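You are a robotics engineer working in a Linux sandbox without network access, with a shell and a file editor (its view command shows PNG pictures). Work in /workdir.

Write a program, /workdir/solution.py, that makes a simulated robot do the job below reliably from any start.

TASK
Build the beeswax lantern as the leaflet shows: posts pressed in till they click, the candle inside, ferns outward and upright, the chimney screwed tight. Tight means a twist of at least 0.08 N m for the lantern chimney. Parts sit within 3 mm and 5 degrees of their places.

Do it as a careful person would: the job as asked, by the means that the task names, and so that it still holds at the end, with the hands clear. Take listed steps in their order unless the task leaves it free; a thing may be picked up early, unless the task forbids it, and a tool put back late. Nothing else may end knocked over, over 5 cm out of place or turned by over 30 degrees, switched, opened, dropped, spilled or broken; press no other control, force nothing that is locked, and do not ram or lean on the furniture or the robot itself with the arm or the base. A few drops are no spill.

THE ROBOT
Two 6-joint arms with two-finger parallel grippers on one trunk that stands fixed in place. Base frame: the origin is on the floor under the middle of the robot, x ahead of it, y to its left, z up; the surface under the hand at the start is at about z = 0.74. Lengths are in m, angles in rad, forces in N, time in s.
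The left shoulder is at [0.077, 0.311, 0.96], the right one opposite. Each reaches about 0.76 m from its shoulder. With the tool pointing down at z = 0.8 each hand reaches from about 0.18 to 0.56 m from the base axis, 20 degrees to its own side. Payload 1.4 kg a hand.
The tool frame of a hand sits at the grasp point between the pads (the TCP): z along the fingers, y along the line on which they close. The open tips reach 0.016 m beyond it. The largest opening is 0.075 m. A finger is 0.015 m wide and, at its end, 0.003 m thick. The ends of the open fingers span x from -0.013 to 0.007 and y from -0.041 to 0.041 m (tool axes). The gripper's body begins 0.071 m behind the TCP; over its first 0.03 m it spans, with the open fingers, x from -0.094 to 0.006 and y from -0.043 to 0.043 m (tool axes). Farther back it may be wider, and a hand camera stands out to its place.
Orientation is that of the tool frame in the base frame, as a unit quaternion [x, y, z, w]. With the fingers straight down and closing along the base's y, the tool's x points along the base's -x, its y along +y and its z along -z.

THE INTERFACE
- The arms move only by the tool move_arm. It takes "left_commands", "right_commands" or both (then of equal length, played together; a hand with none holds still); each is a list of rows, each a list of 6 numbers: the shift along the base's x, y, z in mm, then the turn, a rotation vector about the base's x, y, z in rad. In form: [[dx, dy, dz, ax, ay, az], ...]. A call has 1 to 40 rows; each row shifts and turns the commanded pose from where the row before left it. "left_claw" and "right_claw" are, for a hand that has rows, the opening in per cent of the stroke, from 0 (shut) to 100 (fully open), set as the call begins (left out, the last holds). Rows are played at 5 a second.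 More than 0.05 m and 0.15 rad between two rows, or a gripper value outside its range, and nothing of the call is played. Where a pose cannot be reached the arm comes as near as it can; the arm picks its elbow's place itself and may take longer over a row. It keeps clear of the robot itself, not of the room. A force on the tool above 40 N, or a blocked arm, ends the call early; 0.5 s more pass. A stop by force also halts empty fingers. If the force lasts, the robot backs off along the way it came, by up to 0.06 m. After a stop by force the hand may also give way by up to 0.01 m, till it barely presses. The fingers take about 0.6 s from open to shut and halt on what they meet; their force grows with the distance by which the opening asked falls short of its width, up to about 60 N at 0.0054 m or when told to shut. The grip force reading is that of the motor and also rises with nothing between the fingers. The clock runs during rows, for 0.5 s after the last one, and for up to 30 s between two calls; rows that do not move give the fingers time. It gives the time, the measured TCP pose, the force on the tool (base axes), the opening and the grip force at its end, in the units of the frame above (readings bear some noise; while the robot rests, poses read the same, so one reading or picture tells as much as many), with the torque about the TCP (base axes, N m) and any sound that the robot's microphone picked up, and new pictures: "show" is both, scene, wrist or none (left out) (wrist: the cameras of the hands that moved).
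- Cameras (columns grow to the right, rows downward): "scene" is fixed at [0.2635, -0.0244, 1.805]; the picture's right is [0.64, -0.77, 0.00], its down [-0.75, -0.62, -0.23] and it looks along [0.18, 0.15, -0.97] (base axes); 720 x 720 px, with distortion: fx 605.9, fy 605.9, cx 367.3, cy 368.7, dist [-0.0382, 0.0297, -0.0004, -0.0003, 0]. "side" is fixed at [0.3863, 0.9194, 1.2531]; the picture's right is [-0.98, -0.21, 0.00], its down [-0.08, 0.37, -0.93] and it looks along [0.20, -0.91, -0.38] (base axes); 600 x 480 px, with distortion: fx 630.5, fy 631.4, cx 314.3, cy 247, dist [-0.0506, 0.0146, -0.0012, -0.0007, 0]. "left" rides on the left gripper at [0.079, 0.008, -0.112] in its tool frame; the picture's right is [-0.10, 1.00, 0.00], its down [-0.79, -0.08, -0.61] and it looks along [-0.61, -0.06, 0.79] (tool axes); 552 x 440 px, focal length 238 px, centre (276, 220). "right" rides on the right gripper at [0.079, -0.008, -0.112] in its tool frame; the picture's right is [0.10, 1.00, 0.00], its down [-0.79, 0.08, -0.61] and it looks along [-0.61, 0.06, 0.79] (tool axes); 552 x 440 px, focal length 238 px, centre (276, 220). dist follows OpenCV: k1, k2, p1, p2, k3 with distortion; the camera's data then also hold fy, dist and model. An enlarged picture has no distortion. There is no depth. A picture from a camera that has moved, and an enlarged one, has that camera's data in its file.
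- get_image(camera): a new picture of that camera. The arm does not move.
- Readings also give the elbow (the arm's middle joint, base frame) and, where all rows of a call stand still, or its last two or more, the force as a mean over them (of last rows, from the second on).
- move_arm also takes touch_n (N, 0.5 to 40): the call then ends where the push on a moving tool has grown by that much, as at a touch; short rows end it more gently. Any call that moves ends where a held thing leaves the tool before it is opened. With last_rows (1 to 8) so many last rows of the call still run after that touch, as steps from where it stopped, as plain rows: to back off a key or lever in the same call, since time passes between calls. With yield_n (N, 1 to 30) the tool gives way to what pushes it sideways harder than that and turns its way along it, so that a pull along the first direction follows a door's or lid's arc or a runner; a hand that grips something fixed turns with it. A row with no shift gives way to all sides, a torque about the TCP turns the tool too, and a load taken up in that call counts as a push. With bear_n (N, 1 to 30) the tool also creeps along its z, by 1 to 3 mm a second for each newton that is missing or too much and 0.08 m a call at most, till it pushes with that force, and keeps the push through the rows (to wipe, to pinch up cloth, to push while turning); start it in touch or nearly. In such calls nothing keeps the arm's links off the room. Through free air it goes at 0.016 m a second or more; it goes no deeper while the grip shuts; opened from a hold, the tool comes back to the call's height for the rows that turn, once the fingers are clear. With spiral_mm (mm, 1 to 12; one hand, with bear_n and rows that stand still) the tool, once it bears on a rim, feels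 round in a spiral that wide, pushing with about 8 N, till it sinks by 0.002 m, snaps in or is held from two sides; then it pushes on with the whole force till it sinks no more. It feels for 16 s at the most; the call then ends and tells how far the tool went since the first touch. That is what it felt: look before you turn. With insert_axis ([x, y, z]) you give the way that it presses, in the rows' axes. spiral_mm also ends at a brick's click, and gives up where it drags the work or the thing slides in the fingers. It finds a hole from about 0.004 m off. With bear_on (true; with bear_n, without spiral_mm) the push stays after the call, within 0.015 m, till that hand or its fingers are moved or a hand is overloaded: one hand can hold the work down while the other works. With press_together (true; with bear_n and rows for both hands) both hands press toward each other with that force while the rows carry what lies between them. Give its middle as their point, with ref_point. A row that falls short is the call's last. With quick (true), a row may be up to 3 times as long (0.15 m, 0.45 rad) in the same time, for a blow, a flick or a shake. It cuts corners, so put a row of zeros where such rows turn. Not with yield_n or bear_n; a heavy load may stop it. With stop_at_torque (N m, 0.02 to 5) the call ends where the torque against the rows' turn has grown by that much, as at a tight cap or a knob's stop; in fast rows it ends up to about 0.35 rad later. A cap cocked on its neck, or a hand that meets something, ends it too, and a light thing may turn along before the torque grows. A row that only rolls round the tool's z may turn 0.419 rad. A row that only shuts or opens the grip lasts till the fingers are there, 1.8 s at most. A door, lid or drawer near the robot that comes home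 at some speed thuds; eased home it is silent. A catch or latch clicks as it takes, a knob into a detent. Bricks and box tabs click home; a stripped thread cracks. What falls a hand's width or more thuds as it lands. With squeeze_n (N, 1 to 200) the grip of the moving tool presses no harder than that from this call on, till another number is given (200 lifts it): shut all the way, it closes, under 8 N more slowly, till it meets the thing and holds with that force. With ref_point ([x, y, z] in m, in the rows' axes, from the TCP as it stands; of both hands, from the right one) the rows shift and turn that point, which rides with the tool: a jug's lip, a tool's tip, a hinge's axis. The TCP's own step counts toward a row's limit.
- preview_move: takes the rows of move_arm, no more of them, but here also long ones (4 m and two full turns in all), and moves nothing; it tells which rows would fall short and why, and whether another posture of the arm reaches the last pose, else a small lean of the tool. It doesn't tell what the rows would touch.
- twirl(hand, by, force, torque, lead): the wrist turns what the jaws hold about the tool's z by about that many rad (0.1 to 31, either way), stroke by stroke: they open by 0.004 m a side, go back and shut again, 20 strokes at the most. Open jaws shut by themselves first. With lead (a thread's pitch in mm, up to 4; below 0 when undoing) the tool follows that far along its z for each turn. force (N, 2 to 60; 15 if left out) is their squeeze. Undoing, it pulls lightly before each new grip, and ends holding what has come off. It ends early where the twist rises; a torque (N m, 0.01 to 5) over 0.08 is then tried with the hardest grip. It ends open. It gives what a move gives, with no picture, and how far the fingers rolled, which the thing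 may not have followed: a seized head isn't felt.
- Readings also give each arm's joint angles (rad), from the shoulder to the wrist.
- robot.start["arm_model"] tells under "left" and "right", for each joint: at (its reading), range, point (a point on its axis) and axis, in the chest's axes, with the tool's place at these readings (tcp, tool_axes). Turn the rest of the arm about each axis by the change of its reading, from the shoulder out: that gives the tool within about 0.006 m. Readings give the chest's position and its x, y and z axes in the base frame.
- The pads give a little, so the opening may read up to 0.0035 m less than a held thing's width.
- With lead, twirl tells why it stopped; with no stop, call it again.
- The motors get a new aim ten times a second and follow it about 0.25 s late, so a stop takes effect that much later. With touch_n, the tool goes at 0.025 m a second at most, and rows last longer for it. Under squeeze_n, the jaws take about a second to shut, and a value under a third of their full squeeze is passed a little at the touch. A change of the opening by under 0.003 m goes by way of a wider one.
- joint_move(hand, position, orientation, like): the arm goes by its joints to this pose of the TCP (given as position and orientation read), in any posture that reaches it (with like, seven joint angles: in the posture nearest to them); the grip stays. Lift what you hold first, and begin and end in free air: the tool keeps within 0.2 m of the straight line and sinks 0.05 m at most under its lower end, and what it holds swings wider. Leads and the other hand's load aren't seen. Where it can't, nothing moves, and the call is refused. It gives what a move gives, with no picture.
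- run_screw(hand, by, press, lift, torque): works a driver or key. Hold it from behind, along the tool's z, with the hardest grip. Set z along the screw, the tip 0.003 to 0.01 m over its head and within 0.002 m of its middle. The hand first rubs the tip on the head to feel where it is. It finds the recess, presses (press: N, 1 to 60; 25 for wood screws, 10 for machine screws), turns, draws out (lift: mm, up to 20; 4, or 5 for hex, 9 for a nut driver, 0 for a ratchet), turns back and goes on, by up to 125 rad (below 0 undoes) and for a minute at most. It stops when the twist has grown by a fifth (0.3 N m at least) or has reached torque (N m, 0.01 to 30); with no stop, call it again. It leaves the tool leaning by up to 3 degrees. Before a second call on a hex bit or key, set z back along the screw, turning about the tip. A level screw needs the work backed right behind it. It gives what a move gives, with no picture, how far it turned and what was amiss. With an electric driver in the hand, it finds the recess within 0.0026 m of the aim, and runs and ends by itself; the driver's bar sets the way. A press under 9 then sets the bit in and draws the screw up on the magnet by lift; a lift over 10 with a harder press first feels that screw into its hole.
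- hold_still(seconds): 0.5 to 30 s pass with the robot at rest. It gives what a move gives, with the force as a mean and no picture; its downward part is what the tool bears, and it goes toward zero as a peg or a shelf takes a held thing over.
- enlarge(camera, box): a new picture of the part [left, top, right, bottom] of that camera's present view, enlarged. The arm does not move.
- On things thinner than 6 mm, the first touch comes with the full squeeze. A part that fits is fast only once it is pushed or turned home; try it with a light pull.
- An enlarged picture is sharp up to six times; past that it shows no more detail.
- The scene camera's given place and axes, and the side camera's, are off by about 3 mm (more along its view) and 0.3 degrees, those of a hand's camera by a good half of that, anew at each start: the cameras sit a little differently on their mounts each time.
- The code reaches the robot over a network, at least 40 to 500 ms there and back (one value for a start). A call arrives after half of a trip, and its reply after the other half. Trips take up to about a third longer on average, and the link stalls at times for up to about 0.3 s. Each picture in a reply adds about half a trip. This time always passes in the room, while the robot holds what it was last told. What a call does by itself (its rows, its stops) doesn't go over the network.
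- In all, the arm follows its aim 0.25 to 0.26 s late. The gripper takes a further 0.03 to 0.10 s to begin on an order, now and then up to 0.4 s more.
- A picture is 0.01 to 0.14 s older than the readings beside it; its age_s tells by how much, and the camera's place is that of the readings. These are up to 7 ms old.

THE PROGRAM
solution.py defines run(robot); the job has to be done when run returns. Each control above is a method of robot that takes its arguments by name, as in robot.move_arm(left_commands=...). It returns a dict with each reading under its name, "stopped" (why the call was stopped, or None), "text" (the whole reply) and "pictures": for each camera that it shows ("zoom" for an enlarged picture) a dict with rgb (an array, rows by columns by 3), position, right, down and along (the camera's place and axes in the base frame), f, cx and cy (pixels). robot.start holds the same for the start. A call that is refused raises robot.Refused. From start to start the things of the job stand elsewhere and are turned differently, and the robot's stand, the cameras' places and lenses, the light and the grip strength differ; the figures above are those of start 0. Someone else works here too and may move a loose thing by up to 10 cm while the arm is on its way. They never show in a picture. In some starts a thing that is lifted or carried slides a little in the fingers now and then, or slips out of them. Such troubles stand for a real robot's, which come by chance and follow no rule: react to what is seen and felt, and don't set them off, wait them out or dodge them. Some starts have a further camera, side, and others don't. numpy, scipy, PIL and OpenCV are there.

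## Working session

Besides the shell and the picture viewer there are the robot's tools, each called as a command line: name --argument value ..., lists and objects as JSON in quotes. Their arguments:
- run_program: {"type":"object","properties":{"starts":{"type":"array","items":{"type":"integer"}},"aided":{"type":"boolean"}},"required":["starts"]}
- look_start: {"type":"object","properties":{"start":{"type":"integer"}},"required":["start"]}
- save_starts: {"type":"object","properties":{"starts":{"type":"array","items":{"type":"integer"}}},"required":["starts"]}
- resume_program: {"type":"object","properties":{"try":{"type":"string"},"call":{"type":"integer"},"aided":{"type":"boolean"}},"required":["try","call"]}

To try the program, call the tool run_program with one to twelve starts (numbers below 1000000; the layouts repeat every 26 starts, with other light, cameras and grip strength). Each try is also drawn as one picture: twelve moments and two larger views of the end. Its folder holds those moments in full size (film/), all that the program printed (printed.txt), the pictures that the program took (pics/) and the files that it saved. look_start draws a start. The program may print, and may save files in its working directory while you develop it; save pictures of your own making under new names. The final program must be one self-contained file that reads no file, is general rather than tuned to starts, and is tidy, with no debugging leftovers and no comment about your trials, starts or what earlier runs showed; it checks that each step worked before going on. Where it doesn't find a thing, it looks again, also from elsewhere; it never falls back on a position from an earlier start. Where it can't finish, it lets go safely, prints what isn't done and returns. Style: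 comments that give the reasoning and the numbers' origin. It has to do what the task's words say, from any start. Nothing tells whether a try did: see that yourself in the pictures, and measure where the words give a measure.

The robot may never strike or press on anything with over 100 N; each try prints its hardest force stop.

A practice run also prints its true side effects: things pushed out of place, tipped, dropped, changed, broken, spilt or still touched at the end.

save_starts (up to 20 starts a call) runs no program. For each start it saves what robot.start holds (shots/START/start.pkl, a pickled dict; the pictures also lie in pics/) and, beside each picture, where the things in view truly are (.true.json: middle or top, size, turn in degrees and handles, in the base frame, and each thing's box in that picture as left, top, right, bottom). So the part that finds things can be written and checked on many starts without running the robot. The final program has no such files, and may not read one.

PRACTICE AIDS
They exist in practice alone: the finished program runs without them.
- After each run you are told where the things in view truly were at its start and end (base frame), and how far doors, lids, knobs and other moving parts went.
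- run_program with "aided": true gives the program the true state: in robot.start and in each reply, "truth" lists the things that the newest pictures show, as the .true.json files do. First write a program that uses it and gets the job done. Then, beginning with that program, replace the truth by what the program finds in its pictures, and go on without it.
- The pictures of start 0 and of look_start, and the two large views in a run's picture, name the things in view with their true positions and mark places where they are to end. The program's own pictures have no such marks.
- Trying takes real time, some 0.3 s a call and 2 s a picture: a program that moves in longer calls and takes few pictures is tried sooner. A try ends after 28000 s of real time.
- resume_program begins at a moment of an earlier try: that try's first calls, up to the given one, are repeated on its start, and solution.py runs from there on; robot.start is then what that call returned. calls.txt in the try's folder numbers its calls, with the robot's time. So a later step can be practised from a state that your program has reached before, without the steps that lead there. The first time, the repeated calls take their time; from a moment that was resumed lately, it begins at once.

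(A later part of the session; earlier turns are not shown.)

```bash
cd /workdir; cat src/30_vision.py
```

```text
# ---------------------------------------------------------------------------
# Measuring: shapes are fitted to the edges in pictures
# ---------------------------------------------------------------------------
class Frame:
    """A pose in its parent's axes, or in the base frame if it has none."""

    def __init__(self, T, parent=None):
        self.T, self.parent = T.copy(), parent

    def world(self):
        return self.T if self.parent is None else self.parent.world() @ self.T

    def lineage(self):
        return [self] + (self.parent.lineage() if self.parent else [])

    def attach(self, parent):
        """From now on it rides with `parent`."""
        self.T = self.world() if parent is None else inverse(parent.world()) @ self.world()
        self.parent = parent


class Body(Frame):
    """A frame with a shape. `margin` widens it where it hides other things."""
    margin = 0.0005

    def __init__(self, kind, T, parent=None, shape=None):
        super().__init__(T, parent)
        self.kind, self.shape = kind, shape or SHAPES[kind]


class View:
    """A picture and the frame of the camera that took it."""

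    def __init__(self, picture, frame):
        self.frame = frame
        self.f, self.cx, self.cy = picture["f"], picture["cx"], picture["cy"]
        image = picture["rgb"]
        if "dist" in picture:
            K = np.array([[self.f, 0, self.cx], [0, picture["fy"], self.cy], [0, 0, 1]])
            ideal = np.array([[self.f, 0, self.cx], [0, self.f, self.cy], [0, 0, 1]])
            image = cv2.undistort(image, K, np.asarray(picture["dist"], float), None, ideal)
        self.image = cv2.GaussianBlur(image.astype(np.float32), (0, 0), 0.7)
        self.height, self.width = image.shape[:2]

    def project(self, points):
        """Pixels and depths of points in the base frame."""
        local = apply(inverse(self.frame.world()), points)
        depth = np.maximum(local[..., 2], 1e-3)
        return local[..., :2] / depth[..., None] * self.f + (self.cx, self.cy), depth

    def on_level(self, pixels, z):
        """Where the rays through these pixels meet the height z."""
        C = self.frame.world()
        pixels = np.asarray(pixels, float)
        rays = np.concatenate([(pixels - (self.cx, self.cy)) / self.f, np.ones_like(pixels[..., :1])], -1)
        rays = rays @ C[:3, :3].T
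        return C[:3, 3] + rays * ((z - C[2, 3]) / rays[..., 2:])

    def inside(self, pixels, margin=3):
        return ((pixels >= margin) & (pixels < (self.width - margin, self.height - margin))).all(-1)

    def colours(self, pixels):
        """The colours at a two-dimensional array of places (pixel middles lie at .5)."""
        pixels = (pixels - 0.5).astype(np.float32)
        return cv2.remap(self.image, pixels, None, cv2.INTER_LINEAR, borderMode=cv2.BORDER_REPLICATE)


def camera_pose(picture):
    axes = np.column_stack([picture["right"], picture["down"], picture["along"]])
    u, _, vt = np.linalg.svd(axes)
    return pose(u @ vt, picture["position"])


def zoom(robot, camera, pixels, size, least):
    """An enlarged picture that holds the pixels and is at least `least` px wide."""
    size = np.array(size, float)
    low, high = np.clip(pixels.min(0), 0, size), np.clip(pixels.max(0), 0, size)
    half = size / 2 * min(1.0, max(((high - low + 12) / size).max(), least / size[0]))
    middle = np.clip((low + high) / 2, half, size - half)
    box = np.concatenate([middle - half, middle + half]).round().astype(int).tolist()
    return robot.enlarge(camera=camera, box=box)["pictures"]["zoom"]


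def unhidden(eye, points, bodies, owner=None):
    """Which points (base frame) no body hides from the eye."""
    seen = np.ones(len(points), bool)
    for body in bodies:
        back = inverse(body.world())
        local_eye, local = apply(back, eye), apply(back, points)
        # A body's own edges lie on its surface, so it is taken a little smaller.
        grow = -0.0002 if body is owner else body.margin
        for solid in body.shape.solids:
            seen &= ~solid.hides(local_eye, local, grow)
    return seen


class Edges:
    """The edge points of one body that one view should show."""

    def __init__(self, view, body, screens):
        self.view, self.body = view, body
        T, eye = body.world(), view.frame.world()[:3, 3]
        points, tangents, weights = body.shape.edges_from(apply(inverse(T), eye))
        world = apply(T, points)
        pixels, depth = view.project(world)
        # An edge that runs nearly along the line of sight has no direction in the picture.
        across = norm(np.cross(tangents @ T[:3, :3].T, unit(world - eye)), axis=1)
        keep = view.inside(pixels) & (depth > 0.02) & (across > 0.25)
        keep[keep] = unhidden(eye, world[keep], screens, body)
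        self.points, self.tangents, self.weights = points[keep], tangents[keep], weights[keep]
        self.found = self.pixels = self.normals = np.zeros((0, 2))
        self.strength = np.zeros(0)

    def place(self):
        T = self.body.world()
        self.world = apply(T, self.points)
        self.pixels, self.depth = self.view.project(self.world)
        ahead = self.view.project(apply(T, self.points + self.tangents * 1e-4))[0]
        along = unit(ahead - self.pixels)
        self.normals = np.c_[-along[:, 1], along[:, 0]]

    def search(self, reach):
        """Finds for each point the clearest colour step within `reach` (m) across it."""
        self.place()
        window = np.clip(reach * self.view.f / self.depth, 1.2, 30)
        half = int(window.max() * 2) + 4
        offsets = np.arange(-half, half + 1) * 0.5
        along = np.c_[self.normals[:, 1], -self.normals[:, 0]]
        line = self.pixels[:, None] + self.normals[:, None] * offsets[None, :, None]
        profile = sum(self.view.colours(line + along[:, None] * s) for s in (-2, -1, 0, 1, 2)) / 5
        step = norm(profile[:, 2:] - profile[:, :-2], axis=2)
        # A step counts relative to the brightness round it, so that dark parts keep their edges.
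        contrast = (step / (profile[:, 1:-1].mean(2) + 25))[:, 1:-1]
        offsets = offsets[2:-2]
        left, middle, right = step[:, :-2], step[:, 1:-1], step[:, 2:]
        peak = (middle >= left) & (middle > right) & (abs(offsets) <= window[:, None])
        clear = contrast / (contrast + 0.12)
        merit = np.where(peak, clear * np.exp(-0.5 * (offsets / window[:, None] * 1.3) ** 2), 0)
        best, rows = merit.argmax(1), np.arange(len(merit))
        a, b, c = left[rows, best], middle[rows, best], right[rows, best]
        offset = offsets[best] + 0.25 * np.clip((a - c) / np.minimum(a - 2 * b + c, -1e-6), -1, 1)
        self.found = self.pixels + self.normals * offset[:, None]
        self.strength = np.where(merit[rows, best] > 0, np.clip(contrast[rows, best] / 0.1 - 0.25, 0, 1), 0)
        self.window = window

    def misses(self):
        return ((self.found - self.pixels) * self.normals).sum(1)

    def close(self):
        return abs(self.misses()) < np.maximum(0.8, 0.0004 * self.view.f / self.depth)

    def slopes(self, frames):
        """How each point moves across its edge as each free frame is nudged."""
        C = self.view.frame.world()
        flat = (self.pixels - (self.view.cx, self.view.cy)) / self.view.f
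        push = np.c_[self.normals, -(self.normals * flat).sum(1)] * (self.view.f / self.depth)[:, None]
        push = push @ C[:3, :3].T
        J = np.zeros((len(push), 6 * len(frames)))
        for k, frame in enumerate(frames):
            sign = (frame in self.body.lineage()) - (frame in self.view.frame.lineage())
            if sign:
                T = frame.world()
                own = push @ T[:3, :3]
                J[:, 6 * k:6 * k + 6] = sign * np.c_[own, np.cross(apply(inverse(T), self.world), own)]
        return J


def edge_maps(image):
    """For eight directions, how clear a colour step across that direction each pixel has."""
    gx = cv2.Sobel(image, cv2.CV_32F, 1, 0, scale=1 / 8)
    gy = cv2.Sobel(image, cv2.CV_32F, 0, 1, scale=1 / 8)
    xx, yy, xy = (gx * gx).sum(2), (gy * gy).sum(2), (gx * gy).sum(2)
    total = xx + yy + 1e-6
    contrast = np.sqrt(total) / (image.mean(2) + 25)
    clear = contrast / (contrast + 0.15)
    maps = []
    for a in np.arange(8) * np.pi / 8:
        c, s = math.cos(a), math.sin(a)
        share = (c * c * xx + s * s * yy + 2 * c * s * xy) / total
        maps.append((clear * share ** 4).astype(np.float32))
    return maps


def direction_bins(normals):
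    return np.round(np.arctan2(normals[:, 1], normals[:, 0]) / (np.pi / 8)).astype(int) % 8


class Fit:
    """Moves frames till the bodies' edges lie on those in the views.

    `free` tells for each frame that may move how sure its present pose is:
    the standard deviations of three shifts and three turns in its own axes,
    or their covariance. `screens` are further bodies that may hide edges.
    """

    def __init__(self, views, bodies, screens, free):
        self.views, self.bodies = list(views), list(bodies)
        self.screens = self.bodies + [s for s in screens if s not in self.bodies]
        self.frames = list(free)
        self.spreads = [np.diag(np.square(s)) if np.ndim(s) == 1 else s for s in free.values()]
        self.expected = [f.T for f in self.frames]
        self.prior = block_diag(*[np.linalg.inv(s) for s in self.spreads])
        self.information = self.prior
        self.sets = []

    def visible(self, views, bodies):
        sets = [Edges(view, body, self.screens) for view in views for body in bodies]
        return [edges for edges in sets if len(edges.points)]

    def refine(self, reaches=(0.004, 0.0025, 0.0015, 0.001, 0.0007)):
        """Gauss-Newton steps, with the edges sought within an ever shorter reach (m)."""
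        for stage, reach in enumerate(reaches):
            if stage % 2 == 0:
                self.sets = self.visible(self.views, self.bodies)
            for edges in self.sets:
                edges.search(reach)
            for _ in range(3):
                H, g = self.prior, -self.prior @ np.concatenate([self.change(f) for f in self.frames])
                for edges in self.sets:
                    edges.place()
                    miss = edges.misses()
                    # Cauchy weights drop the points that caught a foreign edge.
                    weight = edges.weights * edges.strength / (1 + (miss / (0.35 * edges.window)) ** 2)
                    # Errors along one edge go together, so a point counts as if 1 px off.
                    weight = weight / np.maximum(1.0, 0.3 * edges.window) ** 2
                    J = edges.slopes(self.frames)
                    H = H + J.T @ (J * weight[:, None])
                    g = g + J.T @ (miss * weight)
                self.information = H
                for frame, step in zip(self.frames, np.linalg.solve(H, g).reshape(-1, 6)):
                    frame.T = frame.T @ nudge(step)
        for edges in self.sets:
            edges.place()
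        return self

    def change(self, frame):
        return step_of(inverse(self.expected[self.frames.index(frame)]) @ frame.T)

    def doubt(self, frame):
        k = 6 * self.frames.index(frame)
        return np.linalg.inv(self.information)[k:k + 6, k:k + 6]

    def undo(self):
        for frame, T in zip(self.frames, self.expected):
            frame.T = T

    def support(self, bodies=None, views=None):
        """The share of the expected edge points that were found in place, and their number."""
        hits = total = 0.0
        for edges in self.sets:
            if edges.body in (bodies or self.bodies) and edges.view in (views or self.views):
                hits += (edges.weights * edges.strength * edges.close()).sum()
                total += edges.weights.sum()
        return hits / max(total, 1e-9), total

    def seek(self, frame, bodies, tries, grain):
        """Likely poses of a frame that is too far off for `refine`, best first.

        Poses are drawn from the frame's spread. Each one's edges are slid across
        the first view, reduced to `grain` m a pixel, to where they match best.
        """
        view, start, spread = self.views[0], frame.T, self.spreads[self.frames.index(frame)]
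        sets = self.visible([view], bodies)
        if not sets:
            return [start]
        for edges in sets:
            edges.place()
        scale = min(1.0, np.median(np.concatenate([e.depth for e in sets])) / view.f / grain)
        root, prior = np.linalg.cholesky(spread), np.linalg.inv(spread)
        sway = np.concatenate([norm(e.slopes([frame]) @ root, axis=1) for e in sets])
        reach = int(np.clip(2.5 * np.percentile(sway, 80) * scale, 3, 60))
        small = cv2.resize(view.image, None, fx=scale, fy=scale, interpolation=cv2.INTER_AREA)
        pad = 2 * reach + 1
        maps = np.array([cv2.copyMakeBorder(m, pad, pad, pad, pad, cv2.BORDER_CONSTANT, value=float(m.mean()) * 2)
                         for m in edge_maps(small)])
        windows = np.lib.stride_tricks.sliding_window_view(maps, (pad, pad), axis=(1, 2))
        weights = np.concatenate([e.weights for e in sets]).astype(np.float32)
        home = np.vstack([e.pixels for e in sets]).mean(0)
        chance = np.random.default_rng(0)
        chosen = chance.permutation(len(weights))[:400]
        found = []
        for attempt in range(tries):
            drawn = root @ chance.normal(size=6) * (attempt > 0)
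            frame.T = start @ nudge(drawn)
            for edges in sets:
                edges.place()
            pixels, normals = np.vstack([e.pixels for e in sets]), np.vstack([e.normals for e in sets])
            recentre = home - pixels.mean(0)
            corner = np.floor((pixels[chosen] + recentre) * scale).astype(int) + pad - reach
            corner = np.clip(corner, 0, np.array(windows.shape[2:0:-1]) - 1)
            score = np.tensordot(weights[chosen], windows[direction_bins(normals[chosen]), corner[:, 1], corner[:, 0]], 1)
            row, column = np.unravel_index(score.argmax(), score.shape)
            slide = recentre + (np.array([column, row]) - reach) / scale
            # The pose that the spread makes likeliest among those that slide the edges so.
            J = np.vstack([e.slopes([frame]) for e in sets]) * scale * 0.3
            change = np.linalg.solve(J.T @ J + prior, J.T @ (normals @ slide) * scale * 0.3 - prior @ drawn)
            found.append((score.max(), (pixels.mean(0) + slide) * scale, frame.T @ nudge(change)))
        frame.T = start
        found.sort(key=lambda item: -item[0])
        best = []
        for item in found:
            if len(best) < 3 and item[0] >= 0.8 * found[0][0] and all(norm(item[1] - b[1]) > 2.5 for b in best):
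                best.append(item)
        return [item[2] for item in best]

    def locate(self, frame, tries=30, grain=0.001):
        """Seeks a frame, refines from each likely pose and keeps the best outcome."""
        before = [f.T for f in self.frames]
        moving = [b for b in self.bodies if (frame in b.lineage()) != (frame in self.views[0].frame.lineage())]
        outcomes = []
        for guess in self.seek(frame, moving, tries, grain):
            for f, T in zip(self.frames, before):
                f.T = T
            frame.T = guess
            share, count = self.refine().support(moving)
            outcomes.append((share * count, self.sets, self.information, [f.T for f in self.frames]))
        _, self.sets, self.information, poses = max(outcomes, key=lambda outcome: outcome[0])
        for f, T in zip(self.frames, poses):
            f.T = T
        for edges in self.sets:
            edges.place()
        return self
```

```bash
cd /workdir; cat src/40_hand.py src/50_paths.py
```

```text
# ---------------------------------------------------------------------------
# A hand: where it truly is, and how to move it finely
# ---------------------------------------------------------------------------
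class Trouble(Exception):
    """A step did not work."""


class Calibration:
    """A Kalman filter on what sets the true hand apart from its readings.

    The state holds six joint offsets, the shift and tilt of the arm's foot,
    four joints' give under their load, a shift at the tool, and a small rest
    that holds only near the present posture.
    """
    SPREAD = np.array([0.003, 0.008, 0.008, 0.035, 0.03, 0.03] + [0.007] * 3 + [0.011] * 3
                      + [0.0006, 0.0006, 0.003, 0.003] + [0.0015] * 3 + [0.0008] * 3 + [0.003] * 3)
    GIVE = np.array([0.0007, 0.0003, 0.003, 0.002])     # rad per N m at joints 2 to 5
    PLAY = np.array([0.0023, 0, 0, 0, 0.0008, 0.0005])  # joints whose weight does not take up their play

    def __init__(self, name):
        self.name = name
        self.state = np.zeros(len(self.SPREAD))
        self.state[12:16] = self.GIVE
        self.doubt = np.diag(self.SPREAD ** 2)
        self.slack = np.zeros(6)

    def terms(self, q):
        T, points, axes = chain(self.name, q)
        back = T[:3, :3].T
        J = block_diag(back, back) @ jacobian(self.name, q)
        masses = [(1.2, (points[1] + points[2]) / 2, 2), (1.2, (points[2] + points[3]) / 2, 3),
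                  (0.85, points[4], 5), (0.7, apply(T, (-0.04, 0, -0.11)), 6)]
        load = [sum(np.cross(at - points[j], (0, 0, -9.81 * kg)) @ axes[j] for kg, at, joints in masses if joints > j)
                for j in range(1, 5)]
        lever = np.cross(np.eye(3), T[:3, 3] - (0.42, 0.1 * SIDE[self.name], 0.85)).T
        foot = np.block([[back, back @ lever], [np.zeros((3, 3)), back]])
        return np.hstack([J, foot, J[:, 1:5] * load, np.eye(6)[:, :3], np.eye(6)]), J

    def slack_after(self, turn):
        return np.clip(self.slack - turn, -self.PLAY, self.PLAY)

    def moved(self, turn):
        """The joints turned: the play is taken up, and the local rest fades."""
        self.slack = self.slack_after(turn)
        stays = math.exp(-norm(turn) / 0.5)
        self.state[-6:] *= stays
        self.doubt[-6:] *= stays
        self.doubt[:, -6:] *= stays
        self.doubt[-6:, -6:] += np.diag(self.SPREAD[-6:] ** 2) * (1 - stays ** 2)

    def error(self, q, slack):
        X, J = self.terms(q)
        return X @ self.state + J @ slack

    def spread(self, q):
        X = self.terms(q)[0]
        return X @ self.doubt @ X.T

    def learn(self, q, error, doubt):
        """Takes over an error measured by a fit that began from this filter's own guess."""
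        self.doubt[-6:, -6:] += np.diag(self.SPREAD[-6:] ** 2) * 0.2
        X = self.terms(q)[0]
        S = X @ self.doubt @ X.T
        gain = self.doubt @ X.T @ np.linalg.inv(S)
        self.state += gain @ (error - self.error(q, self.slack))
        self.doubt -= gain @ (S - doubt) @ gain.T


class Hand(Body):
    """A hand as a body at its true pose, with its readings and its command."""
    margin = 0.002
    # The joints' stiffness (N m/rad: torque over deflection in the readings), how far
    # friction holds each behind its command, and how much that lag scatters (rad).
    STIFFNESS = np.array([80.0, 80.0, 80.0, 10.0, 10.0, 10.0])
    LAG = np.array([0.003, 0.0105, 0.0055, 0.0035, 0.0047, 0.004])
    JERK = np.array([0.0015, 0.003, 0.0023, 0.002, 0.0017, 0.002])

    def __init__(self, robot, name):
        super().__init__("hand", np.eye(4), shape=PALM)
        self.robot, self.name = robot, name
        self.calibration = Calibration(name)
        self.q = None
        self.held = None
        self.note(robot.start)
        self.regain_command()
        self.misplaced = []
        # The camera's place on the hand, as its data give it.
        turn = {"left": (-0.4958, -0.5467, 1.6017), "right": (-0.5336, -0.4831, 1.4159)}[name]
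        self.camera = Frame(pose(rotation(turn), (0.079, 0.0077 * SIDE[name], -0.1123)), self)

    def note(self, reply):
        self.reply = reply
        self.opening = reply[self.name + "_gripper_width"]
        self.shape = gripper_shape(self.opening)
        self.force = np.array(reply[self.name + "_wrist_force"])
        # The joint angles are the finest reading of the pose; the third of the seven is a dummy.
        self.note_joints(np.delete(reply[self.name + "_joint angles"], 2))

    def note_joints(self, q):
        if self.q is not None:
            self.calibration.moved(q - self.q)
        self.q, self.read = q, forward(self.name, q)
        self.T = self.read @ nudge(self.calibration.error(q, self.calibration.slack))

    def spread(self):
        return self.calibration.spread(self.q)

    def learn(self, fit):
        self.calibration.learn(self.q, step_of(inverse(self.read) @ self.T), fit.doubt(self))

    def joints_for(self, T):
        """What the joints will read when the hand is truly at T, and the reach to spare."""
        read = T
        for _ in range(2):
            q = solve_joints(self.name, read)[0]
            read = T @ inverse(nudge(self.calibration.error(q, self.calibration.slack_after(q - self.q))))
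        return solve_joints(self.name, read)

    def ease(self, T):
        """How far a true pose lies inside the arm's range; see `ease_of`."""
        return ease_of(*self.joints_for(T))

    def view(self, points=None, least=100):
        """A picture from this hand's camera: all of it, or enlarged round the points."""
        if points is None:
            picture = self.robot.get_image(camera=self.name)["pictures"][self.name]
        else:
            local = apply(inverse(self.camera.world()), points)
            pixels = local[:, :2] / np.maximum(local[:, 2:], 0.02) * 238 + (276, 220)
            picture = zoom(self.robot, self.name, pixels, (552, 440), least)
        # The camera's data carry the readings to a further decimal, apart from a constant shift.
        C = camera_pose(picture)
        self.misplaced.append(C[:3, 3] - (self.read @ self.camera.T)[:3, 3])
        C[:3, 3] -= np.mean(self.misplaced, 0)
        self.note_joints(solve_joints(self.name, C @ inverse(self.camera.T))[0])
        return View(picture, self.camera)

    def play(self, path, claw=None, **options):
        """Plays commanded joint angles, one set a row; False if the call was stopped."""
        rows = [self.command]
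        for B in [forward(self.name, within_range(q)) for q in path]:
            distance, angle = gap(rows[-1], B)
            # A row may span 0.05 m and 0.15 rad at the most.
            count, A = max(1, math.ceil(max(distance / 0.045, angle / 0.14))), rows[-1]
            rows += [between(A, B, (k + 1) / count) for k in range(count)]
        for first in range(1, len(rows), 40):
            call = {self.name + "_commands": [self.row_to(T) for T in rows[first:first + 40]], **options}
            if claw is not None:
                call[self.name + "_claw"] = float(np.clip(claw / FULL_OPENING * 100, 0, 100))
            self.note(self.robot.move_arm(**call))
            if self.reply["stopped"] or "out of reach" in self.reply["text"]:
                self.regain_command()
                return False
        return True

    def row_to(self, T):
        """The next row. The robot counts in tenths of a mm, so the command is kept as it is rounded."""
        way = (T[:3, 3] - self.command[:3, 3]).round(4)
        turn = rotation_vector(T[:3, :3] @ self.command[:3, :3].T).round(4)
        self.command = pose(rotation(turn) @ self.command[:3, :3], self.command[:3, 3] + way)
        return [*(way * 1000).tolist(), *turn.tolist()]

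    def regain_command(self):
        """Rows add to the last command, which no reading tells; a move to a given pose sets it anew."""
        reply, self.command = self.reply, self.read
        try:
            self.note(self.robot.joint_move(hand=self.name, position=self.read[:3, 3].tolist(),
                                            orientation=Rotation.from_matrix(self.read[:3, :3]).as_quat().tolist(),
                                            like=np.insert(self.q, 2, 0).tolist()))
        except self.robot.Refused:
            pass    # The robot puts the command of a stopped call close to the measured pose.
        self.reply = reply

    def aim(self):
        return solve_joints(self.name, self.command)[0]

    def wait(self, rows=2, **options):
        return self.play([self.aim()] * rows, **options)

    def follow(self, path, **options):
        """Goes through joint angles, with each joint's command ahead by its friction's lag."""
        path = np.array([self.q] + list(path))
        lead, rows = np.clip(self.aim() - self.q, -self.LAG, self.LAG), []
        for step, q in zip(np.diff(path, axis=0), path[1:]):
            # A joint that hardly moves keeps its lead; one that moves needs all of it.
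            lead = np.clip(lead + step * 6, -self.LAG, self.LAG)
            rows.append(q + lead)
        return self.play(rows + rows[-1:], **options)

    def glide(self, T, step=0.006, **options):
        """A straight move to a true pose, by `step` m a row."""
        distance, angle = gap(self.T, T)
        count = max(1, math.ceil(max(distance, angle * 0.2) / step))
        return self.follow([self.joints_for(between(self.T, T, (k + 1) / count))[0] for k in range(count)], **options)

    def steer(self, frame, goal, tolerance, tries=10):
        """Brings a frame that rides with the hand to within `tolerance` (goal's axes) of a pose.

        Each joint that is moved lands a little at random, so only those are moved
        whose gain is worth more than their scatter.
        """
        scale = block_diag(goal[:3, :3].T, goal[:3, :3].T) / np.array(tolerance)[:, None]
        for attempt in range(tries + 1):
            now = frame.world()
            error = scale @ np.concatenate([goal[:3, 3] - now[:3, 3], rotation_vector(goal[:3, :3] @ now[:3, :3].T)])
            if abs(error).max() < 1 or attempt == tries:
                break
            J = jacobian(self.name, self.q)
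            J[:3] += np.cross(J[3:].T, now[:3, 3] - self.read[:3, 3]).T
            J = scale @ J
            scatter = norm(J, axis=0) ** 2 * self.JERK ** 2
            options = []
            for used in itertools.product((0, 1), repeat=6):
                if any(used):
                    A = J * used
                    turn = np.linalg.solve(A.T @ A + np.eye(6) * 400, A.T @ error)
                    options.append((norm(A @ turn - error) ** 2 + 0.5 * scatter @ used, turn))
            turn = min(options, key=lambda option: option[0])[1]
            way, lead = np.sign(turn), self.aim() - self.q
            # A joint that sticks though it has its usual lead keeps what it has.
            lead = np.where(way == 0, lead * 0.5, way * np.maximum(self.LAG, way * lead))
            if not self.play([self.q + turn + lead] * 2):
                return False
        return abs(error).max() < 1

    def yielding(self, q, force, point, torque=0.0):
        """The command that presses with `force` at a point (base frame) while the joints stay at q."""
        T = forward(self.name, q)
        wrench = np.concatenate([force, np.cross(point - T[:3, 3], force) + torque])
        return q + jacobian(self.name, q).T @ wrench / self.STIFFNESS


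# ---------------------------------------------------------------------------
# Keeping clear of things
# ---------------------------------------------------------------------------
class Obstacles:
    """The bounds of some bodies, and the table."""

    def __init__(self, bodies, table=True):
        bounds = [(body.world() @ B, half) for body in bodies for B, half in body.shape.bounds]
        if table:
            bounds.append((shift(0.5, 0, TABLE - 0.5), (2, 2, 0.5)))
        poses = np.array([T for T, _ in bounds])
        self.middles, self.axes = poses[:, :3, 3], poses[:, :3, :3]
        self.halves = np.array([half for _, half in bounds])

    def distances(self, points, far=0.05):
        """Each point's distance from the nearest bound (below 0 inside), up to `far`."""
        middle = (points.min(0) + points.max(0)) / 2
        off = abs(np.einsum("sji,sj->si", self.axes, middle - self.middles)) - self.halves
        near = norm(np.maximum(off, 0), axis=1) < norm(points - middle, axis=1).max() + far
        if not near.any():
            return np.full(len(points), far)
        off = abs((points[None] - self.middles[near, None]) @ self.axes[near]) - self.halves[near, None]
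        outside = np.sqrt(np.square(np.maximum(off, 0)).sum(2))
        return np.minimum((outside + np.minimum(off.max(2), 0)).min(0), far)

    def clearance(self, T, skin):
        return self.distances(apply(T, skin)).min()


def arm_body(hand):
    """A hand's upper arm, forearm and wrist as a body; the links are about 0.07 m thick."""
    joints = chain(hand.name, hand.q)[1][1:5]
    shape = Shape()
    for a, b in zip(joints, joints[1:]):
        along = unit(b - a)
        across = unit(np.cross(along, (0.3, 1, 0.1)))
        T = pose(np.column_stack([along, across, np.cross(along, across)]), a)
        extent = (-0.04, norm(b - a) + 0.04), span(0, 0.04), span(0, 0.04)
        shape.bound(*extent, T)
        shape.solids.append(block(*extent).moved(T))
    return Body("arm", np.eye(4), shape=shape)


class Route:
    """Finds joint angles that lead a hand, and what it holds, round the obstacles."""
    WANTED = 0.025          # room for the arm's trailing and for a held thing's sway
    NEEDED = 0.012
    PACE = np.array([1.6, 1.6, 1.6, 1.2, 1.0, 0.8])     # how much each joint's turn moves the hand

    def __init__(self, hand, obstacles, skin):
        self.name, self.obstacles = hand.name, obstacles
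        self.skin = apply(inverse(hand.read) @ hand.T, skin)

    def clearance(self, q):
        T, joints, _ = chain(self.name, q)
        links = joints[2] + np.outer((0.3, 0.55, 0.8, 1.0), joints[3] - joints[2])
        return min(self.obstacles.clearance(T, self.skin), self.obstacles.distances(links, 0.1).min() - 0.045)

    def steps(self, corners, pace):
        path = []
        for a, b in zip(corners, corners[1:]):
            count = max(1, math.ceil(abs((b - a) * self.PACE).max() / pace))
            path += [a + (b - a) * (k + 1) / count for k in range(count)]
        return path

    def cost(self, corners, limit):
        """Length plus crowding, and the least clearance."""
        total, least = sum(abs((b - a) * self.PACE).max() for a, b in zip(corners, corners[1:])), 1.0
        for q in self.steps(corners, 0.06):
            if total > limit:
                break
            room = self.clearance(q)
            least = min(least, room)
            total += max(0.0, 1 - room / self.WANTED) ** 2 * 3
        return total, least

    def raised(self, q, height):
        """The posture with the wrist higher, drawn in where the arm is too short for that."""
        T = forward(self.name, q)
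        inward = np.append(unit(shoulder(self.name)[:2] - T[:2, 3]), 0)
        for pull in np.arange(0, 0.3, 0.01):
            higher, spare = solve_joints(self.name, shift(*(UPRIGHT * height + inward * pull)) @ T)
            if spare > 0.005:
                return np.clip(higher, JOINT_LOW + 0.05, JOINT_HIGH - 0.05)
        return q

    def find(self, start, end):
        """The corners of a path, or None. Detours are tried first, then varied at random."""
        needed = min(self.NEEDED, self.clearance(start) - 0.002, self.clearance(end) - 0.002)
        best, cost, least = None, np.inf, -1.0
        for up, down in [(0, 0), (0.05, 0.05), (0.11, 0.11), (0.11, 0), (0, 0.11), (0.17, 0.17)]:
            corners = [start, self.raised(start, up), self.raised(end, down), end]
            outcome = self.cost(corners, cost)
            if outcome[0] < cost:
                best, (cost, least) = corners, outcome
        chance = np.random.default_rng(0)
        for attempt in range(400):
            if least >= needed:
                return best
            corners = list(best)
            k = 1 + attempt % 2
            varied = corners[k] + chance.normal(size=6) / self.PACE * chance.choice((0.08, 0.2, 0.4))
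            corners[k] = np.clip(varied, JOINT_LOW + 0.05, JOINT_HIGH - 0.05)
            corners[k][2] = max(corners[k][2], FOREARM_BEND + 0.2)
            outcome = self.cost(corners, cost)
            if outcome[0] < cost:
                best, (cost, least) = corners, outcome
        return best if least > min(needed, 0.006) else None
```

```bash
cd /workdir; cat src/70_work.py src/80_job.py; cat solution.py; cat aid.py
```

```text
# ---------------------------------------------------------------------------
# Handling things
# ---------------------------------------------------------------------------
# How well a pose is known, as standard deviations of shifts (m) and turns (rad).
RESTING = (0.001, 0.001, 0.0002, 0.002, 0.002, 0.01)        # a thing on the table, seen before
IN_SLOT = (0.0015, 0.0005, 0.0003, 0.015, 0.005, 0.008)     # a part in its holder
IN_HAND = (0.003, 0.001, 0.004, 0.003, 0.025, 0.003)        # a gripped part (tool axes), which may slide along the pads
STEADY = (0.0005, 0.0005, 0.0005, 0.005, 0.005, 0.005)      # a part measured a moment ago
GRASP_TOLERANCE = (0.001, 0.001, 0.001, 0.02, 0.02, 0.02)
DOWN = -UPRIGHT


def up(T, height):
    return shift(z=height) @ T


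def corners_of(body):
    signs = np.array(list(itertools.product((-1, 1), repeat=3)))
    return np.vstack([apply(body.world() @ B, half * signs) for B, half in body.shape.bounds])


def turns(count):
    return [pose(rot_z(2 * np.pi * k / count)) for k in range(count)]


def between_pads(part, across=IN_HAND[1]):
    """Lays a held part's y along the tool's, as the pads do, and gives the spread of its pose."""
    y = part.T[:3, 1] * np.sign(part.T[1, 1])
    part.T = pose(rotation(np.cross(y, (0, 1, 0)))) @ part.T
    back = part.T[:3, :3].T
    carry = np.block([[back, back @ np.cross(np.eye(3), part.T[:3, 3]).T], [np.zeros((3, 3)), back]])
    return carry @ np.diag(np.square([IN_HAND[0], across, *IN_HAND[2:]])) @ carry.T


def tool_at(point, tilt, heading=0.0, pad=(0, 0, 0)):
    """The tool's pose that brings `pad` (tool axes) to a point; angles in degrees."""
    R = tool_axes(heading * DEG, tilt * DEG)
    return pose(R, point - R @ pad)


class Grip:
    """A way to hold a part: the tool's pose in the part's axes, and what goes with it.

    `dip` is how far the hand comes straight down onto the grip, `rise` how far it
    then lifts, and `cost` how much less this grip is liked than the best one.
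    """

    def __init__(self, tool, width, opening, dip, rise, cost=0.0):
        self.tool, self.width, self.opening = tool, width, opening
        self.dip, self.rise, self.cost = dip, rise, cost
        self.release = min(opening, width + 0.009)


class Bench:
    """The two hands and the things on the table."""

    def __init__(self, robot):
        self.robot = robot
        self.hands = [Hand(robot, name) for name in SIDE]
        self.things = []
        self.lookout = None

    def other(self, hand):
        return self.hands[hand is self.hands[0]]

    def all(self, kind):
        return [thing for thing in self.things if thing.kind == kind]

    def family(self, body):
        """A body with all that rides on it."""
        return [thing for thing in self.things if body in thing.lineage()]

    def screens(self):
        return self.things + self.hands + [arm_body(hand) for hand in self.hands]

    def obstacles(self, hand):
        things = [thing for thing in self.things if hand not in thing.lineage()]
        return Obstacles(things + [self.other(hand), arm_body(self.other(hand))])

    def park(self, hand):
        """Off to its side, where the arm hides nothing from the scene camera."""
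        s, self.lookout = SIDE[hand.name], None
        T = pose(tool_axes(s * 65 * DEG, 10 * DEG), (0.17, s * 0.52, 1.02))
        if gap(hand.T, T)[0] > 0.04:
            self.travel(hand, T)

    def travel(self, hand, T, claw=None):
        """Through free air to a true pose."""
        skin = gripper_skin(max(hand.opening, claw or 0))
        if hand.held:
            skin = np.vstack([skin, apply(hand.held.T, hand.held.shape.skin())])
        route = Route(hand, self.obstacles(hand), skin)
        corners = route.find(hand.q, hand.joints_for(T)[0])
        if corners is None:
            raise Trouble("no free way for the %s hand" % hand.name)
        # The arm trails its command by a quarter second, so it goes slowly where it is near things.
        path, last, pace = [], hand.q, 0.03
        for q in route.steps(corners, 0.012):
            if abs((q - last) * Route.PACE).max() > pace:
                path.append(q)
                last, pace = q, np.interp(route.clearance(q), (0.015, 0.05), (0.03, 0.1))
        if not hand.follow(path + corners[-1:], claw=claw):
            raise Trouble("the %s hand was stopped on its way: %s" % (hand.name, hand.reply["stopped"]))

    def strain(self, hand, T, heights, skin, obstacles, spare=0.0):
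        """How awkward it is to be at T and at these heights above it; infinite if it can't be done."""
        ease = 1.0
        for height in heights:
            q, reach = hand.joints_for(up(T, height))
            ease = min(ease, ease_of(q, reach))
            if ease < 0.03:
                return np.inf
        room = min(obstacles.clearance(T, skin), apply(T, PALM_SKIN)[:, 2].min() - TABLE) - spare
        if room < 0.001:
            return np.inf
        return max(0, 1 - ease / 0.3) ** 2 + max(0, 1 - room / 0.012) ** 2 + 0.05 * q[5] ** 2

    def choose(self, thing, grips, symmetry, seats, height):
        """The easiest way to carry a thing to a seat, which it enters from `height` above.

        Returns its cost, the hand, the grip, the turn of the thing's axes (one
        that `symmetry` allows) to which the grip refers, and the seat.
        """
        obstacles = Obstacles([other for other in self.things if other is not thing], table=False)
        best = (np.inf,)
        for hand, grip in itertools.product(self.hands, grips):
            skin = gripper_skin(grip.opening)
            picks = [self.strain(hand, thing.world() @ turn @ grip.tool, (max(grip.dip, grip.rise), 0), skin, obstacles)
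                     for turn in symmetry]
            if min(picks) + grip.cost < best[0]:
                skin = gripper_skin(grip.release)
                places = [self.strain(hand, seat.world() @ grip.tool, (height + 0.01, 0), skin, obstacles) for seat in seats]
                if min(picks) + min(places) + grip.cost < best[0]:
                    best = (min(picks) + min(places) + grip.cost, hand, grip,
                            symmetry[np.argmin(picks)], seats[np.argmin(places)])
        return best

    def look(self, hand, thing):
        """Measures how the hand stands to a thing, and corrects both."""
        root = thing.lineage()[-1]
        free = {hand: hand.spread(), root: RESTING}
        if thing is not root:
            free[thing] = IN_SLOT
        views = [hand.view(), hand.view(corners_of(thing))]
        free[hand] = hand.spread()
        fit = Fit(views, self.family(root), self.screens(), free).locate(hand)
        if fit.support([thing])[0] < 0.3:
            fit.undo()
            raise Trouble("the %s is not where it was" % thing.kind)
        hand.learn(fit)

    def reach_for(self, hand, thing, grip):
        """Brings the open fingers round a thing, looking from afar and from close by."""
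        def grasp(height):
            return up(thing.world() @ grip.tool, height)

        self.park(self.other(hand))
        self.travel(hand, grasp(grip.dip) @ shift(z=-0.035), claw=grip.opening)
        self.look(hand, thing)
        hand.glide(grasp(grip.dip))
        self.look(hand, thing)
        hand.steer(hand, grasp(grip.dip), GRASP_TOLERANCE)
        hand.glide(grasp(0), step=0.004)
        hand.steer(hand, grasp(0), GRASP_TOLERANCE, tries=4)

    def take(self, hand, thing, grip):
        self.reach_for(hand, thing, grip)
        hand.wait(4, claw=0)
        # The pads give by up to 3.5 mm.
        if not -0.0045 < hand.opening - grip.width < 0.004:
            raise Trouble("the fingers missed the %s" % thing.kind)
        thing.attach(hand)
        # The fingers bring it to their middle.
        thing.T = shift(y=-(thing.T @ grip.tool)[1, 3]) @ thing.T
        hand.held = thing
        if not hand.glide(up(hand.T, grip.rise), step=0.004):
            raise Trouble("the %s did not come up" % thing.kind)

    def post_lookout(self, hand, seat, height):
        """Sets the free hand where its camera sees the held part's face (its y side) and the seat's mouth."""
        lookout, mouth = self.other(hand), up(seat.world(), height)
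        lowered = Body("hand", seat.world() @ inverse(hand.held.T), shape=hand.shape)
        obstacles = Obstacles(self.things + [hand, arm_body(hand), lowered])
        points = apply(hand.held.world(), hand.held.shape.points[::4])
        skin, best = gripper_skin(FULL_OPENING), (np.inf,)
        for heading, tilt in itertools.product(np.arange(-90, 91, 15) * DEG, (30, 45, 60)):
            # Beyond the fingertips, a little toward the camera's side, the view is free.
            T = tool_at(mouth[:3, 3], tilt, (bearing(lookout.name, mouth[:3, 3]) + heading) / DEG, (0.015, 0, 0.13))
            cost = self.strain(lookout, T, (0,), skin, obstacles, spare=0.025)
            if cost < best[0]:
                eye = (T @ lookout.camera.T)[:3, 3]
                facing = abs(unit(eye - mouth[:3, 3]) @ mouth[:3, 1])
                cost += 3 * (1 - unhidden(eye, points, self.things + [hand], hand.held).mean()) + 8 * max(0, 0.75 - facing) ** 2
                best = min(best, (cost, T), key=lambda option: option[0])
        if len(best) > 1:
            self.travel(lookout, best[1], claw=FULL_OPENING)
            self.lookout = lookout

    def sight(self, hand, region):
        """Measures the held part in the hand, and the hand over the lantern."""
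        part, base = hand.held, self.all("base")[0]
        eyes = [eye for eye in (self.lookout, hand) if eye]
        views = {eye: [eye.view(), eye.view(region, 140)] for eye in eyes}
        everything, spread = sum(views.values(), []), between_pads(part)
        joint = Fit(everything, self.family(base) + [part], self.screens(),
                    {part: spread, base: RESTING, **{eye: eye.spread() for eye in eyes}})
        for eye in eyes:
            fit = Fit(views[eye], self.family(base), self.screens(), {eye: eye.spread(), base: RESTING}).locate(eye)
            if fit.support()[0] < 0.3:
                joint.undo()
                raise Trouble("the base is not where it was")
        fit = Fit(views[hand], [part], self.screens(), {part: spread}).locate(part)
        if self.lookout:
            fit = Fit(everything, [part], self.screens(), {part: between_pads(part, 0.0002)}).locate(part)
        if fit.support()[0] < 0.3:
            joint.undo()
            raise Trouble("the %s has moved in the fingers" % part.kind)
        joint.refine((0.001, 0.0007))
        for eye in eyes:
            eye.learn(joint)

    def offer(self, hand, seat, height, region, watched=False):
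        """Carries the held part to just above the height at which it enters its seat."""
        part = hand.held
        self.travel(hand, up(seat.world(), height + 0.028) @ inverse(part.T))
        if watched:
            self.post_lookout(hand, seat, height)
        self.sight(hand, apply(up(seat.world(), height + 0.014), region))
        hand.glide(up(seat.world(), height + 0.012) @ inverse(part.T))

    def enter(self, hand, seat, height, region, tolerance):
        """Pecks with the held part till it sinks into its seat, whose mouth is `height` up.

        The joints land up to a millimetre off at random, so the first pecks all aim
        at the measured place; later ones feel round it.
        """
        part, rim = hand.held, 0.0
        around = [(0, 0)] * 4 + [(2, 0), (-2, 0), (0, 1.5), (0, -1.5), (0, 0), (0, 0), (3.5, 0), (-3.5, 0), (0, 2.5), (0, -2.5)]
        for attempt, offset in enumerate(around + around[2:]):
            def aim(z):
                return up(seat.world(), height + z) @ shift(*np.multiply(offset, tolerance[:2]))

            if attempt % 4 == 0:
                hand.steer(part, aim(0.005), np.multiply(tolerance, 2), tries=4)
                self.sight(hand, apply(aim(0), region))
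            hand.steer(part, aim(rim + 0.002), tolerance, tries=6)
            hand.steer(part, aim(-0.005), tolerance, tries=1)
            rim = self.above(hand, seat) - height
            if rim < -0.0025:
                return
            rim = np.clip(rim, 0, 0.003)
        raise Trouble("the %s does not go in" % part.kind)

    def above(self, hand, seat):
        """How high the held part is above its seat."""
        return (inverse(seat.world()) @ hand.held.world())[2, 3]

    def lower(self, hand, seat, height, step=0.002):
        return hand.glide(up(seat.world(), height) @ inverse(hand.held.T), step=step)

    def press(self, hand, seat, newtons):
        """Presses the held part down on its seat (pulls, if below 0); True if it clicked."""
        q = hand.joints_for(seat.world() @ inverse(hand.held.T))[0]
        hand.play([hand.yielding(q, DOWN * newtons, hand.T[:3, 3])] * 3)
        return "heard" in hand.reply["text"]

    def let_go(self, hand, grip):
        """Takes the strain off, opens and rises."""
        hand.play([hand.q] * 2)
        hand.wait(3, claw=grip.release)
        hand.held.attach(None)
        hand.held = None
        hand.glide(up(hand.T, grip.dip + 0.004), step=0.005)

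    def settle(self, hand, grip, seat):
        part = hand.held
        self.let_go(hand, grip)
        part.T, part.parent = seat.T, seat.parent


# ---------------------------------------------------------------------------
# The job
# ---------------------------------------------------------------------------
POSTS_TOP = BASE_HEIGHT - TENON + POST_TOP      # above the base's underside


def post_grips():
    # At 13 degrees of tilt the push runs through the soft wrist joints and does not bend them.
    return [Grip(tool_at((0, 0, POST_TOP - 0.014), tilt), 2 * POST_HALF, 0.032, 0.044, 0.028, abs(tilt - 13) / 30)
            for tilt in (0, 13, 22, 32)]


def candle_grips():
    return [Grip(tool_at((0, 0, CANDLE_HEIGHT - 0.006), tilt, pad=(-0.003, 0, 0.008)), 2 * CANDLE_RADIUS, 0.058, 0.02, 0.02,
                 abs(tilt - 18) / 60) for tilt in (10, 18, 26, 34)]


def pane_grips():
    return [Grip(tool_at((along * math.cos(heading * DEG), 0, PANE_HEIGHT - 0.016), tilt, heading), PANE_THICK, 0.02, 0.038, 0.032,
                 abs(tilt - 10) / 50 + abs(along) * 10)
            for heading in (0, 180) for tilt, along in ((-25, -0.025), (-12, -0.02), (0, -0.012), (10, -0.006), (20, 0), (32, 0))]


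def roof_grips():
    width = ROOF_HALF - RING_INNER
    grips = []
    for tilt, side in itertools.product((5, 15, 25, 35, 45), (-1, 1)):
        height = 0.002 + 0.006 * (math.cos(tilt * DEG) + math.sin(tilt * DEG))
        tool = tool_at((0, side * (RING_INNER + width / 2), height), tilt, pad=(-0.003, 0, 0.01))
        grips.append(Grip(tool, width + 0.001, width + 0.014, 0.018, 0.025, abs(tilt - 15) / 60))
    return grips


def chimney_grips():
    return [Grip(tool_at((0, 0, 0.017), tilt, pad=(-0.003, 0, 0.01)), 2 * CHIMNEY_RADIUS, 0.066, 0.038, 0.02, abs(tilt - 10) / 60)
            for tilt in (0, 10, 20, 30, 40)]


class Job(Bench):
    def seats(self, T, count):
        return [Frame(T @ turn, self.all("base")[0]) for turn in turns(count)]

    def fetch(self, thing, grips, symmetry, seats, height):
        cost, *plan = self.choose(thing, grips, turns(symmetry), seats, height)
        if not plan:
            raise Trouble("the %s is out of reach" % thing.kind)
        hand, grip, turn, seat = plan
        thing.T = thing.T @ turn
        self.take(hand, thing, grip)
        return hand, grip, seat

    def move_base(self, hand, grip, goal):
        base = self.all("base")[0]
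        self.reach_for(hand, base, grip)
        hand.glide(up(hand.T, -0.004), step=0.004)
        hand.wait(4, claw=0.05)
        base.attach(hand)
        force = 7.0
        for _ in range(4):
            start, now = hand.T, base.world()
            turn = wrap(yaw_of(goal) - yaw_of(now))
            way = np.append(goal[:2, 3] - now[:2, 3], 0)
            if norm(way) < 0.006 and abs(turn) < 4 * DEG:
                break
            end = standing(*(now[:2, 3] + way[:2]), turn, 0) @ shift(*-now[:2, 3]) @ start
            count = max(3, math.ceil(max(norm(way) / 0.006, abs(turn) / 0.04)))
            share = norm(way) / math.hypot(norm(way), 0.053 * turn)
            path = []
            for k in range(count + 1):
                T = between(start, end, k / count)
                ramp = min(1, (k + 1) / 4) * force
                path.append(hand.yielding(hand.joints_for(T)[0], unit(way) * share * ramp + DOWN * 3, T[:3, 3],
                                          UPRIGHT * np.sign(turn) * 0.053 * math.sqrt(1 - share ** 2) * ramp))
            hand.play(path + path[-1:])
            force += 1.5
        hand.play([hand.q] * 3)
        hand.wait(3, claw=grip.opening)
        base.attach(None)
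        base.T = standing(*base.T[:2, 3], yaw_of(base.T))
        hand.glide(up(hand.T, 0.05))
        views = [hand.view(), hand.view(corners_of(base))]
        fit = Fit(views, [base], self.screens(), {base: (0.008, 0.008, 0.0002, 0.002, 0.002, 0.1), hand: hand.spread()}).locate(base)
        hand.learn(fit)

    def mount_post(self):
        base = self.all("base")[0]
        taken = [post.T[:2, 3] for post in self.all("post") if post.parent is base]
        sockets = [shift(sx * SOCKET_AT, sy * SOCKET_AT, BASE_HEIGHT - TENON) for sx, sy in CORNERS]
        sockets = [T for T in sockets if all(norm(T[:2, 3] - p) > 0.01 for p in taken)]
        socket = max(sockets, key=lambda T: norm((base.T @ T)[:3, 3] - shoulder("left")))
        post = min((post for post in self.all("post") if post.parent is not base), key=lambda post: post.world()[1, 3])
        hand, grip, seat = self.fetch(post, post_grips(), 4, self.seats(socket, 4), TENON + 0.02)
        foot = np.array([(0, 0, -0.005), (0, 0, 0.02)])
        self.offer(hand, seat, TENON, foot)
        for _ in range(4):
            self.align(hand, seat, TENON + 0.004, foot, (0.0006, 0.0006, 0.0015, 0.012, 0.012, 0.02))
            self.lower(hand, seat, 0.002)
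            if self.above(hand, seat) < TENON - 0.003:
                break
            self.lower(hand, seat, TENON + 0.005)
        else:
            raise Trouble("a post does not enter its socket")
        for newtons in (4, 7, 10, 14, 18):
            if self.press(hand, seat, newtons):
                break
        self.press(hand, seat, -5)
        if self.above(hand, seat) > 0.003:
            raise Trouble("a post does not hold")
        self.settle(hand, grip, seat)

    def place_candle(self):
        hand, grip, seat = self.fetch(self.all("candle")[0], candle_grips(), 24, self.seats(shift(z=BASE_HEIGHT - WELL_DEPTH), 4), 0.1)
        foot = ring_points(CANDLE_RADIUS, 0, 8)
        self.offer(hand, seat, WELL_DEPTH + 0.07, foot)
        self.lower(hand, seat, WELL_DEPTH + 0.008, 0.005)
        self.align(hand, seat, WELL_DEPTH + 0.004, foot, (0.0006, 0.0006, 0.0015, 0.015, 0.015, 0.05))
        self.lower(hand, seat, -0.001)
        self.press(hand, seat, 3)
        self.settle(hand, grip, seat)
        hand.glide(up(hand.T, 0.05))


import sys; sys.path.insert(0,'/workdir')
from aid import *
trace()
def run(robot):
    r=Log(robot); j=restore(r,'014_start7/state_candle.pkl'); L,R=j.hands
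    base=j.all('base')[0]; rack=j.all('pane holder')[0]
    sides=[Frame(t@shift(0,-SOCKET_AT,BASE_HEIGHT),base) for t in turns(4)]
    H=POSTS_TOP-BASE_HEIGHT
    edge=np.array([(-0.06,0,-0.01),(0.06,0,-0.01),(-0.05,0,0.03),(0.05,0,0.03)])
    for k in (3,2,1,0):
        pane=min((p for p in j.all('pane') if p.parent is rack),key=lambda p:p.world()[0,3])
        h,g,seat=j.fetch(pane,pane_grips(),1,[sides[k]],0.112)
        j.offer(h,seat,H,edge,True)
        tol=(0.0006,0.0004,0.0012,0.025,0.014,0.006)
        for rpt in range(3):
            j.enter(h,seat,H,edge,tol)
            if rpt<2: j.lower(h,seat,H+0.006)
        j.lower(h,seat,0.0,0.004)
        j.press(h,seat,3)
        j.settle(h,g,seat)
    checkpoint(j,'panes')
"""Development only: world from the truth, logging, drawing of fits, checkpoints."""
import sys; sys.path.insert(0,'/workdir')
from lib import *
import lib,re,functools,traceback,s2
CWD=os.getcwd()
def start_number():
    return int(re.search(r'start(\d+)',CWD).group(1))
def truth_now():
    os.chdir('/workdir'); T=s2.truth(start_number()%26); os.chdir(CWD); return T
def world_from_truth(bench,T):
    d=dict(truth_poses(T)); th=bench.things
    for n in ('base','post holder','pane holder','roof','candle','chimney'):
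        if n in d: th.append(Body(n,d[n]))
    for k in range(4):
        th.append(Body('post',shift((k-1.5)*0.048,0,0.008),bench.all('post holder')[0]))
        th.append(Body('pane',shift(0,(k-1.5)*0.04,0.006),bench.all('pane holder')[0]))
def extra(r): return [l for l in r['text'].split('\n') if not any(l.startswith(k) for k in('left_','right_','chest','t:','left joints','right joints'))]
def rep(h,tag=''):
    print('  '*DEPTH[0]+'#%d'%h.robot.n,h.name[0],tag,(h.T[:3,3]*1000).round(1),'lag',((h.q-h.aim())*1000).round().astype(int),'F',h.force,'w',h.opening,h.reply[h.name+'_grip_force'],extra(h.reply) or '',flush=True)
COUNT=[0]; DEPTH=[0]; OPT=dict(draw=True,dump=True)
def _hand_state(s): return {k:v for k,v in s.__dict__.items() if k not in('robot','reply')}
Hand.__getstate__=_hand_state
def _view_state(s): return dict(s.__dict__,image=s.image.round().clip(0,255).astype(np.uint8))
def _view_set(s,d): s.__dict__.update(d,image=d['image'].astype(np.float32))
View.__getstate__=_view_state; View.__setstate__=_view_set
def draw(fit,tag='',scale=1.6):
    COUNT[0]+=1
    if OPT['draw']: sheet([overlay(v,fit,scale) for v in fit.views],'fit%03d.jpg'%COUNT[0],2)
    if OPT['dump']: pickle.dump(fit,open('fit%03d.pkl'%COUNT[0],'wb'))
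    kinds={}
    for b in fit.bodies: kinds.setdefault(b.kind,[]).append(b)
    print('  '*DEPTH[0]+'fit',COUNT[0],tag,' '.join('%s %.2f/%d'%(k,*fit.support(v)) for k,v in kinds.items()),'|',' '.join('%s %s'%(getattr(f,'kind','f'),(fit.change(f)*1000).round(1).tolist()) for f in fit.frames if abs(fit.change(f)).max()>0.0003),flush=True)
def off(a,b): return (step_of(inverse(b)@a)*1000).round(1)
INFIT=[0]
def _wrapfit(name):
    f=getattr(Fit,name)
    @functools.wraps(f)
    def g(s,*a,**k):
        INFIT[0]+=1
        try: r=f(s,*a,**k)
        finally: INFIT[0]-=1
        if not INFIT[0] and TRACE[0]: draw(s,name)
        return r
    setattr(Fit,name,g)
TRACE=[False]
def _short(a):
    if isinstance(a,Hand): return a.name
    if isinstance(a,Body): return a.kind
    if isinstance(a,Grip): return 'grip(tilt %.0f)'%(np.degrees(np.arctan2(a.tool[2,0]*-1,-a.tool[2,2])))
    if isinstance(a,(float,int,str,bool)): return str(round(a,4) if isinstance(a,float) else a)
    if isinstance(a,np.ndarray) and a.shape==(4,4): return str((a[:3,3]*1000).round().astype(int))
    if isinstance(a,tuple): return '('+','.join(map(_short,a))+')'
    return '.'
def _wrapstep(cls,name):
    f=getattr(cls,name)
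    @functools.wraps(f)
    def g(s,*a,**k):
        print('  '*DEPTH[0]+'> %s(%s) #%d'%(name,','.join(map(_short,a)),s.robot.n),flush=True); DEPTH[0]+=1
        try:
            r=f(s,*a,**k)
            if r is not None: print('  '*DEPTH[0]+'=',_short(r))
            if name in('lower','press','align') and a[0].held: print('  '*DEPTH[0]+'off',off(a[0].held.world(),a[1].world()))
            return r
        except Trouble as e:
            print('  '*DEPTH[0]+'!! TROUBLE',e,flush=True); raise
        finally: DEPTH[0]-=1
    setattr(cls,name,g)
def trace():
    TRACE[0]=True; sys.stdout=open('out.txt','w')
    _wrapfit('refine'); _wrapfit('locate')
    quiet={'other','all','family','screens','obstacles','strain','above','seats','park'}|set(getattr(lib,'QUIET',()))
    for cls in Job.__mro__[:-1]:
        for name,f in list(cls.__dict__.items()):
            if callable(f) and not name.startswith('_') and name not in quiet: _wrapstep(cls,name)
    play=Hand.play; steer=Hand.steer; ins=[0]
    def p(s,*a,**k):
        r=play(s,*a,**k)
        if not ins[0] or extra(s.reply): rep(s,'claw %.3f'%k['claw'] if k.get('claw') is not None else '')
        return r
    def st(s,frame,goal,*a,**k):
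        n=s.robot.n; ins[0]+=1
        try: r=steer(s,frame,goal,*a,**k)
        finally: ins[0]-=1
        if s.robot.n>n: print('  '*DEPTH[0]+'steer',r,s.robot.n-n,off(frame.world(),goal))
        return r
    Hand.play=p; Hand.steer=st
def checkpoint(job,name):
    h=job.hands[0]; h.wait(1)
    pickle.dump({k:v for k,v in job.__dict__.items() if k!='robot'},open('state_%s.pkl'%name,'wb')); print('CHECKPOINT',name,job.robot.n,flush=True)
def restore(robot,path):
    job=Job.__new__(Job); job.__dict__.update(pickle.load(open('/workdir/runs/'+path,'rb'))); job.robot=robot; job.__dict__.setdefault('lookout',None)
    for h in job.hands:
        h.robot=robot; h.note(robot.start); h.__dict__.setdefault('misplaced',[]); h.regain_command()
    for t in job.things:
        if t.kind in SHAPES: t.shape=SHAPES[t.kind]
    return job
```

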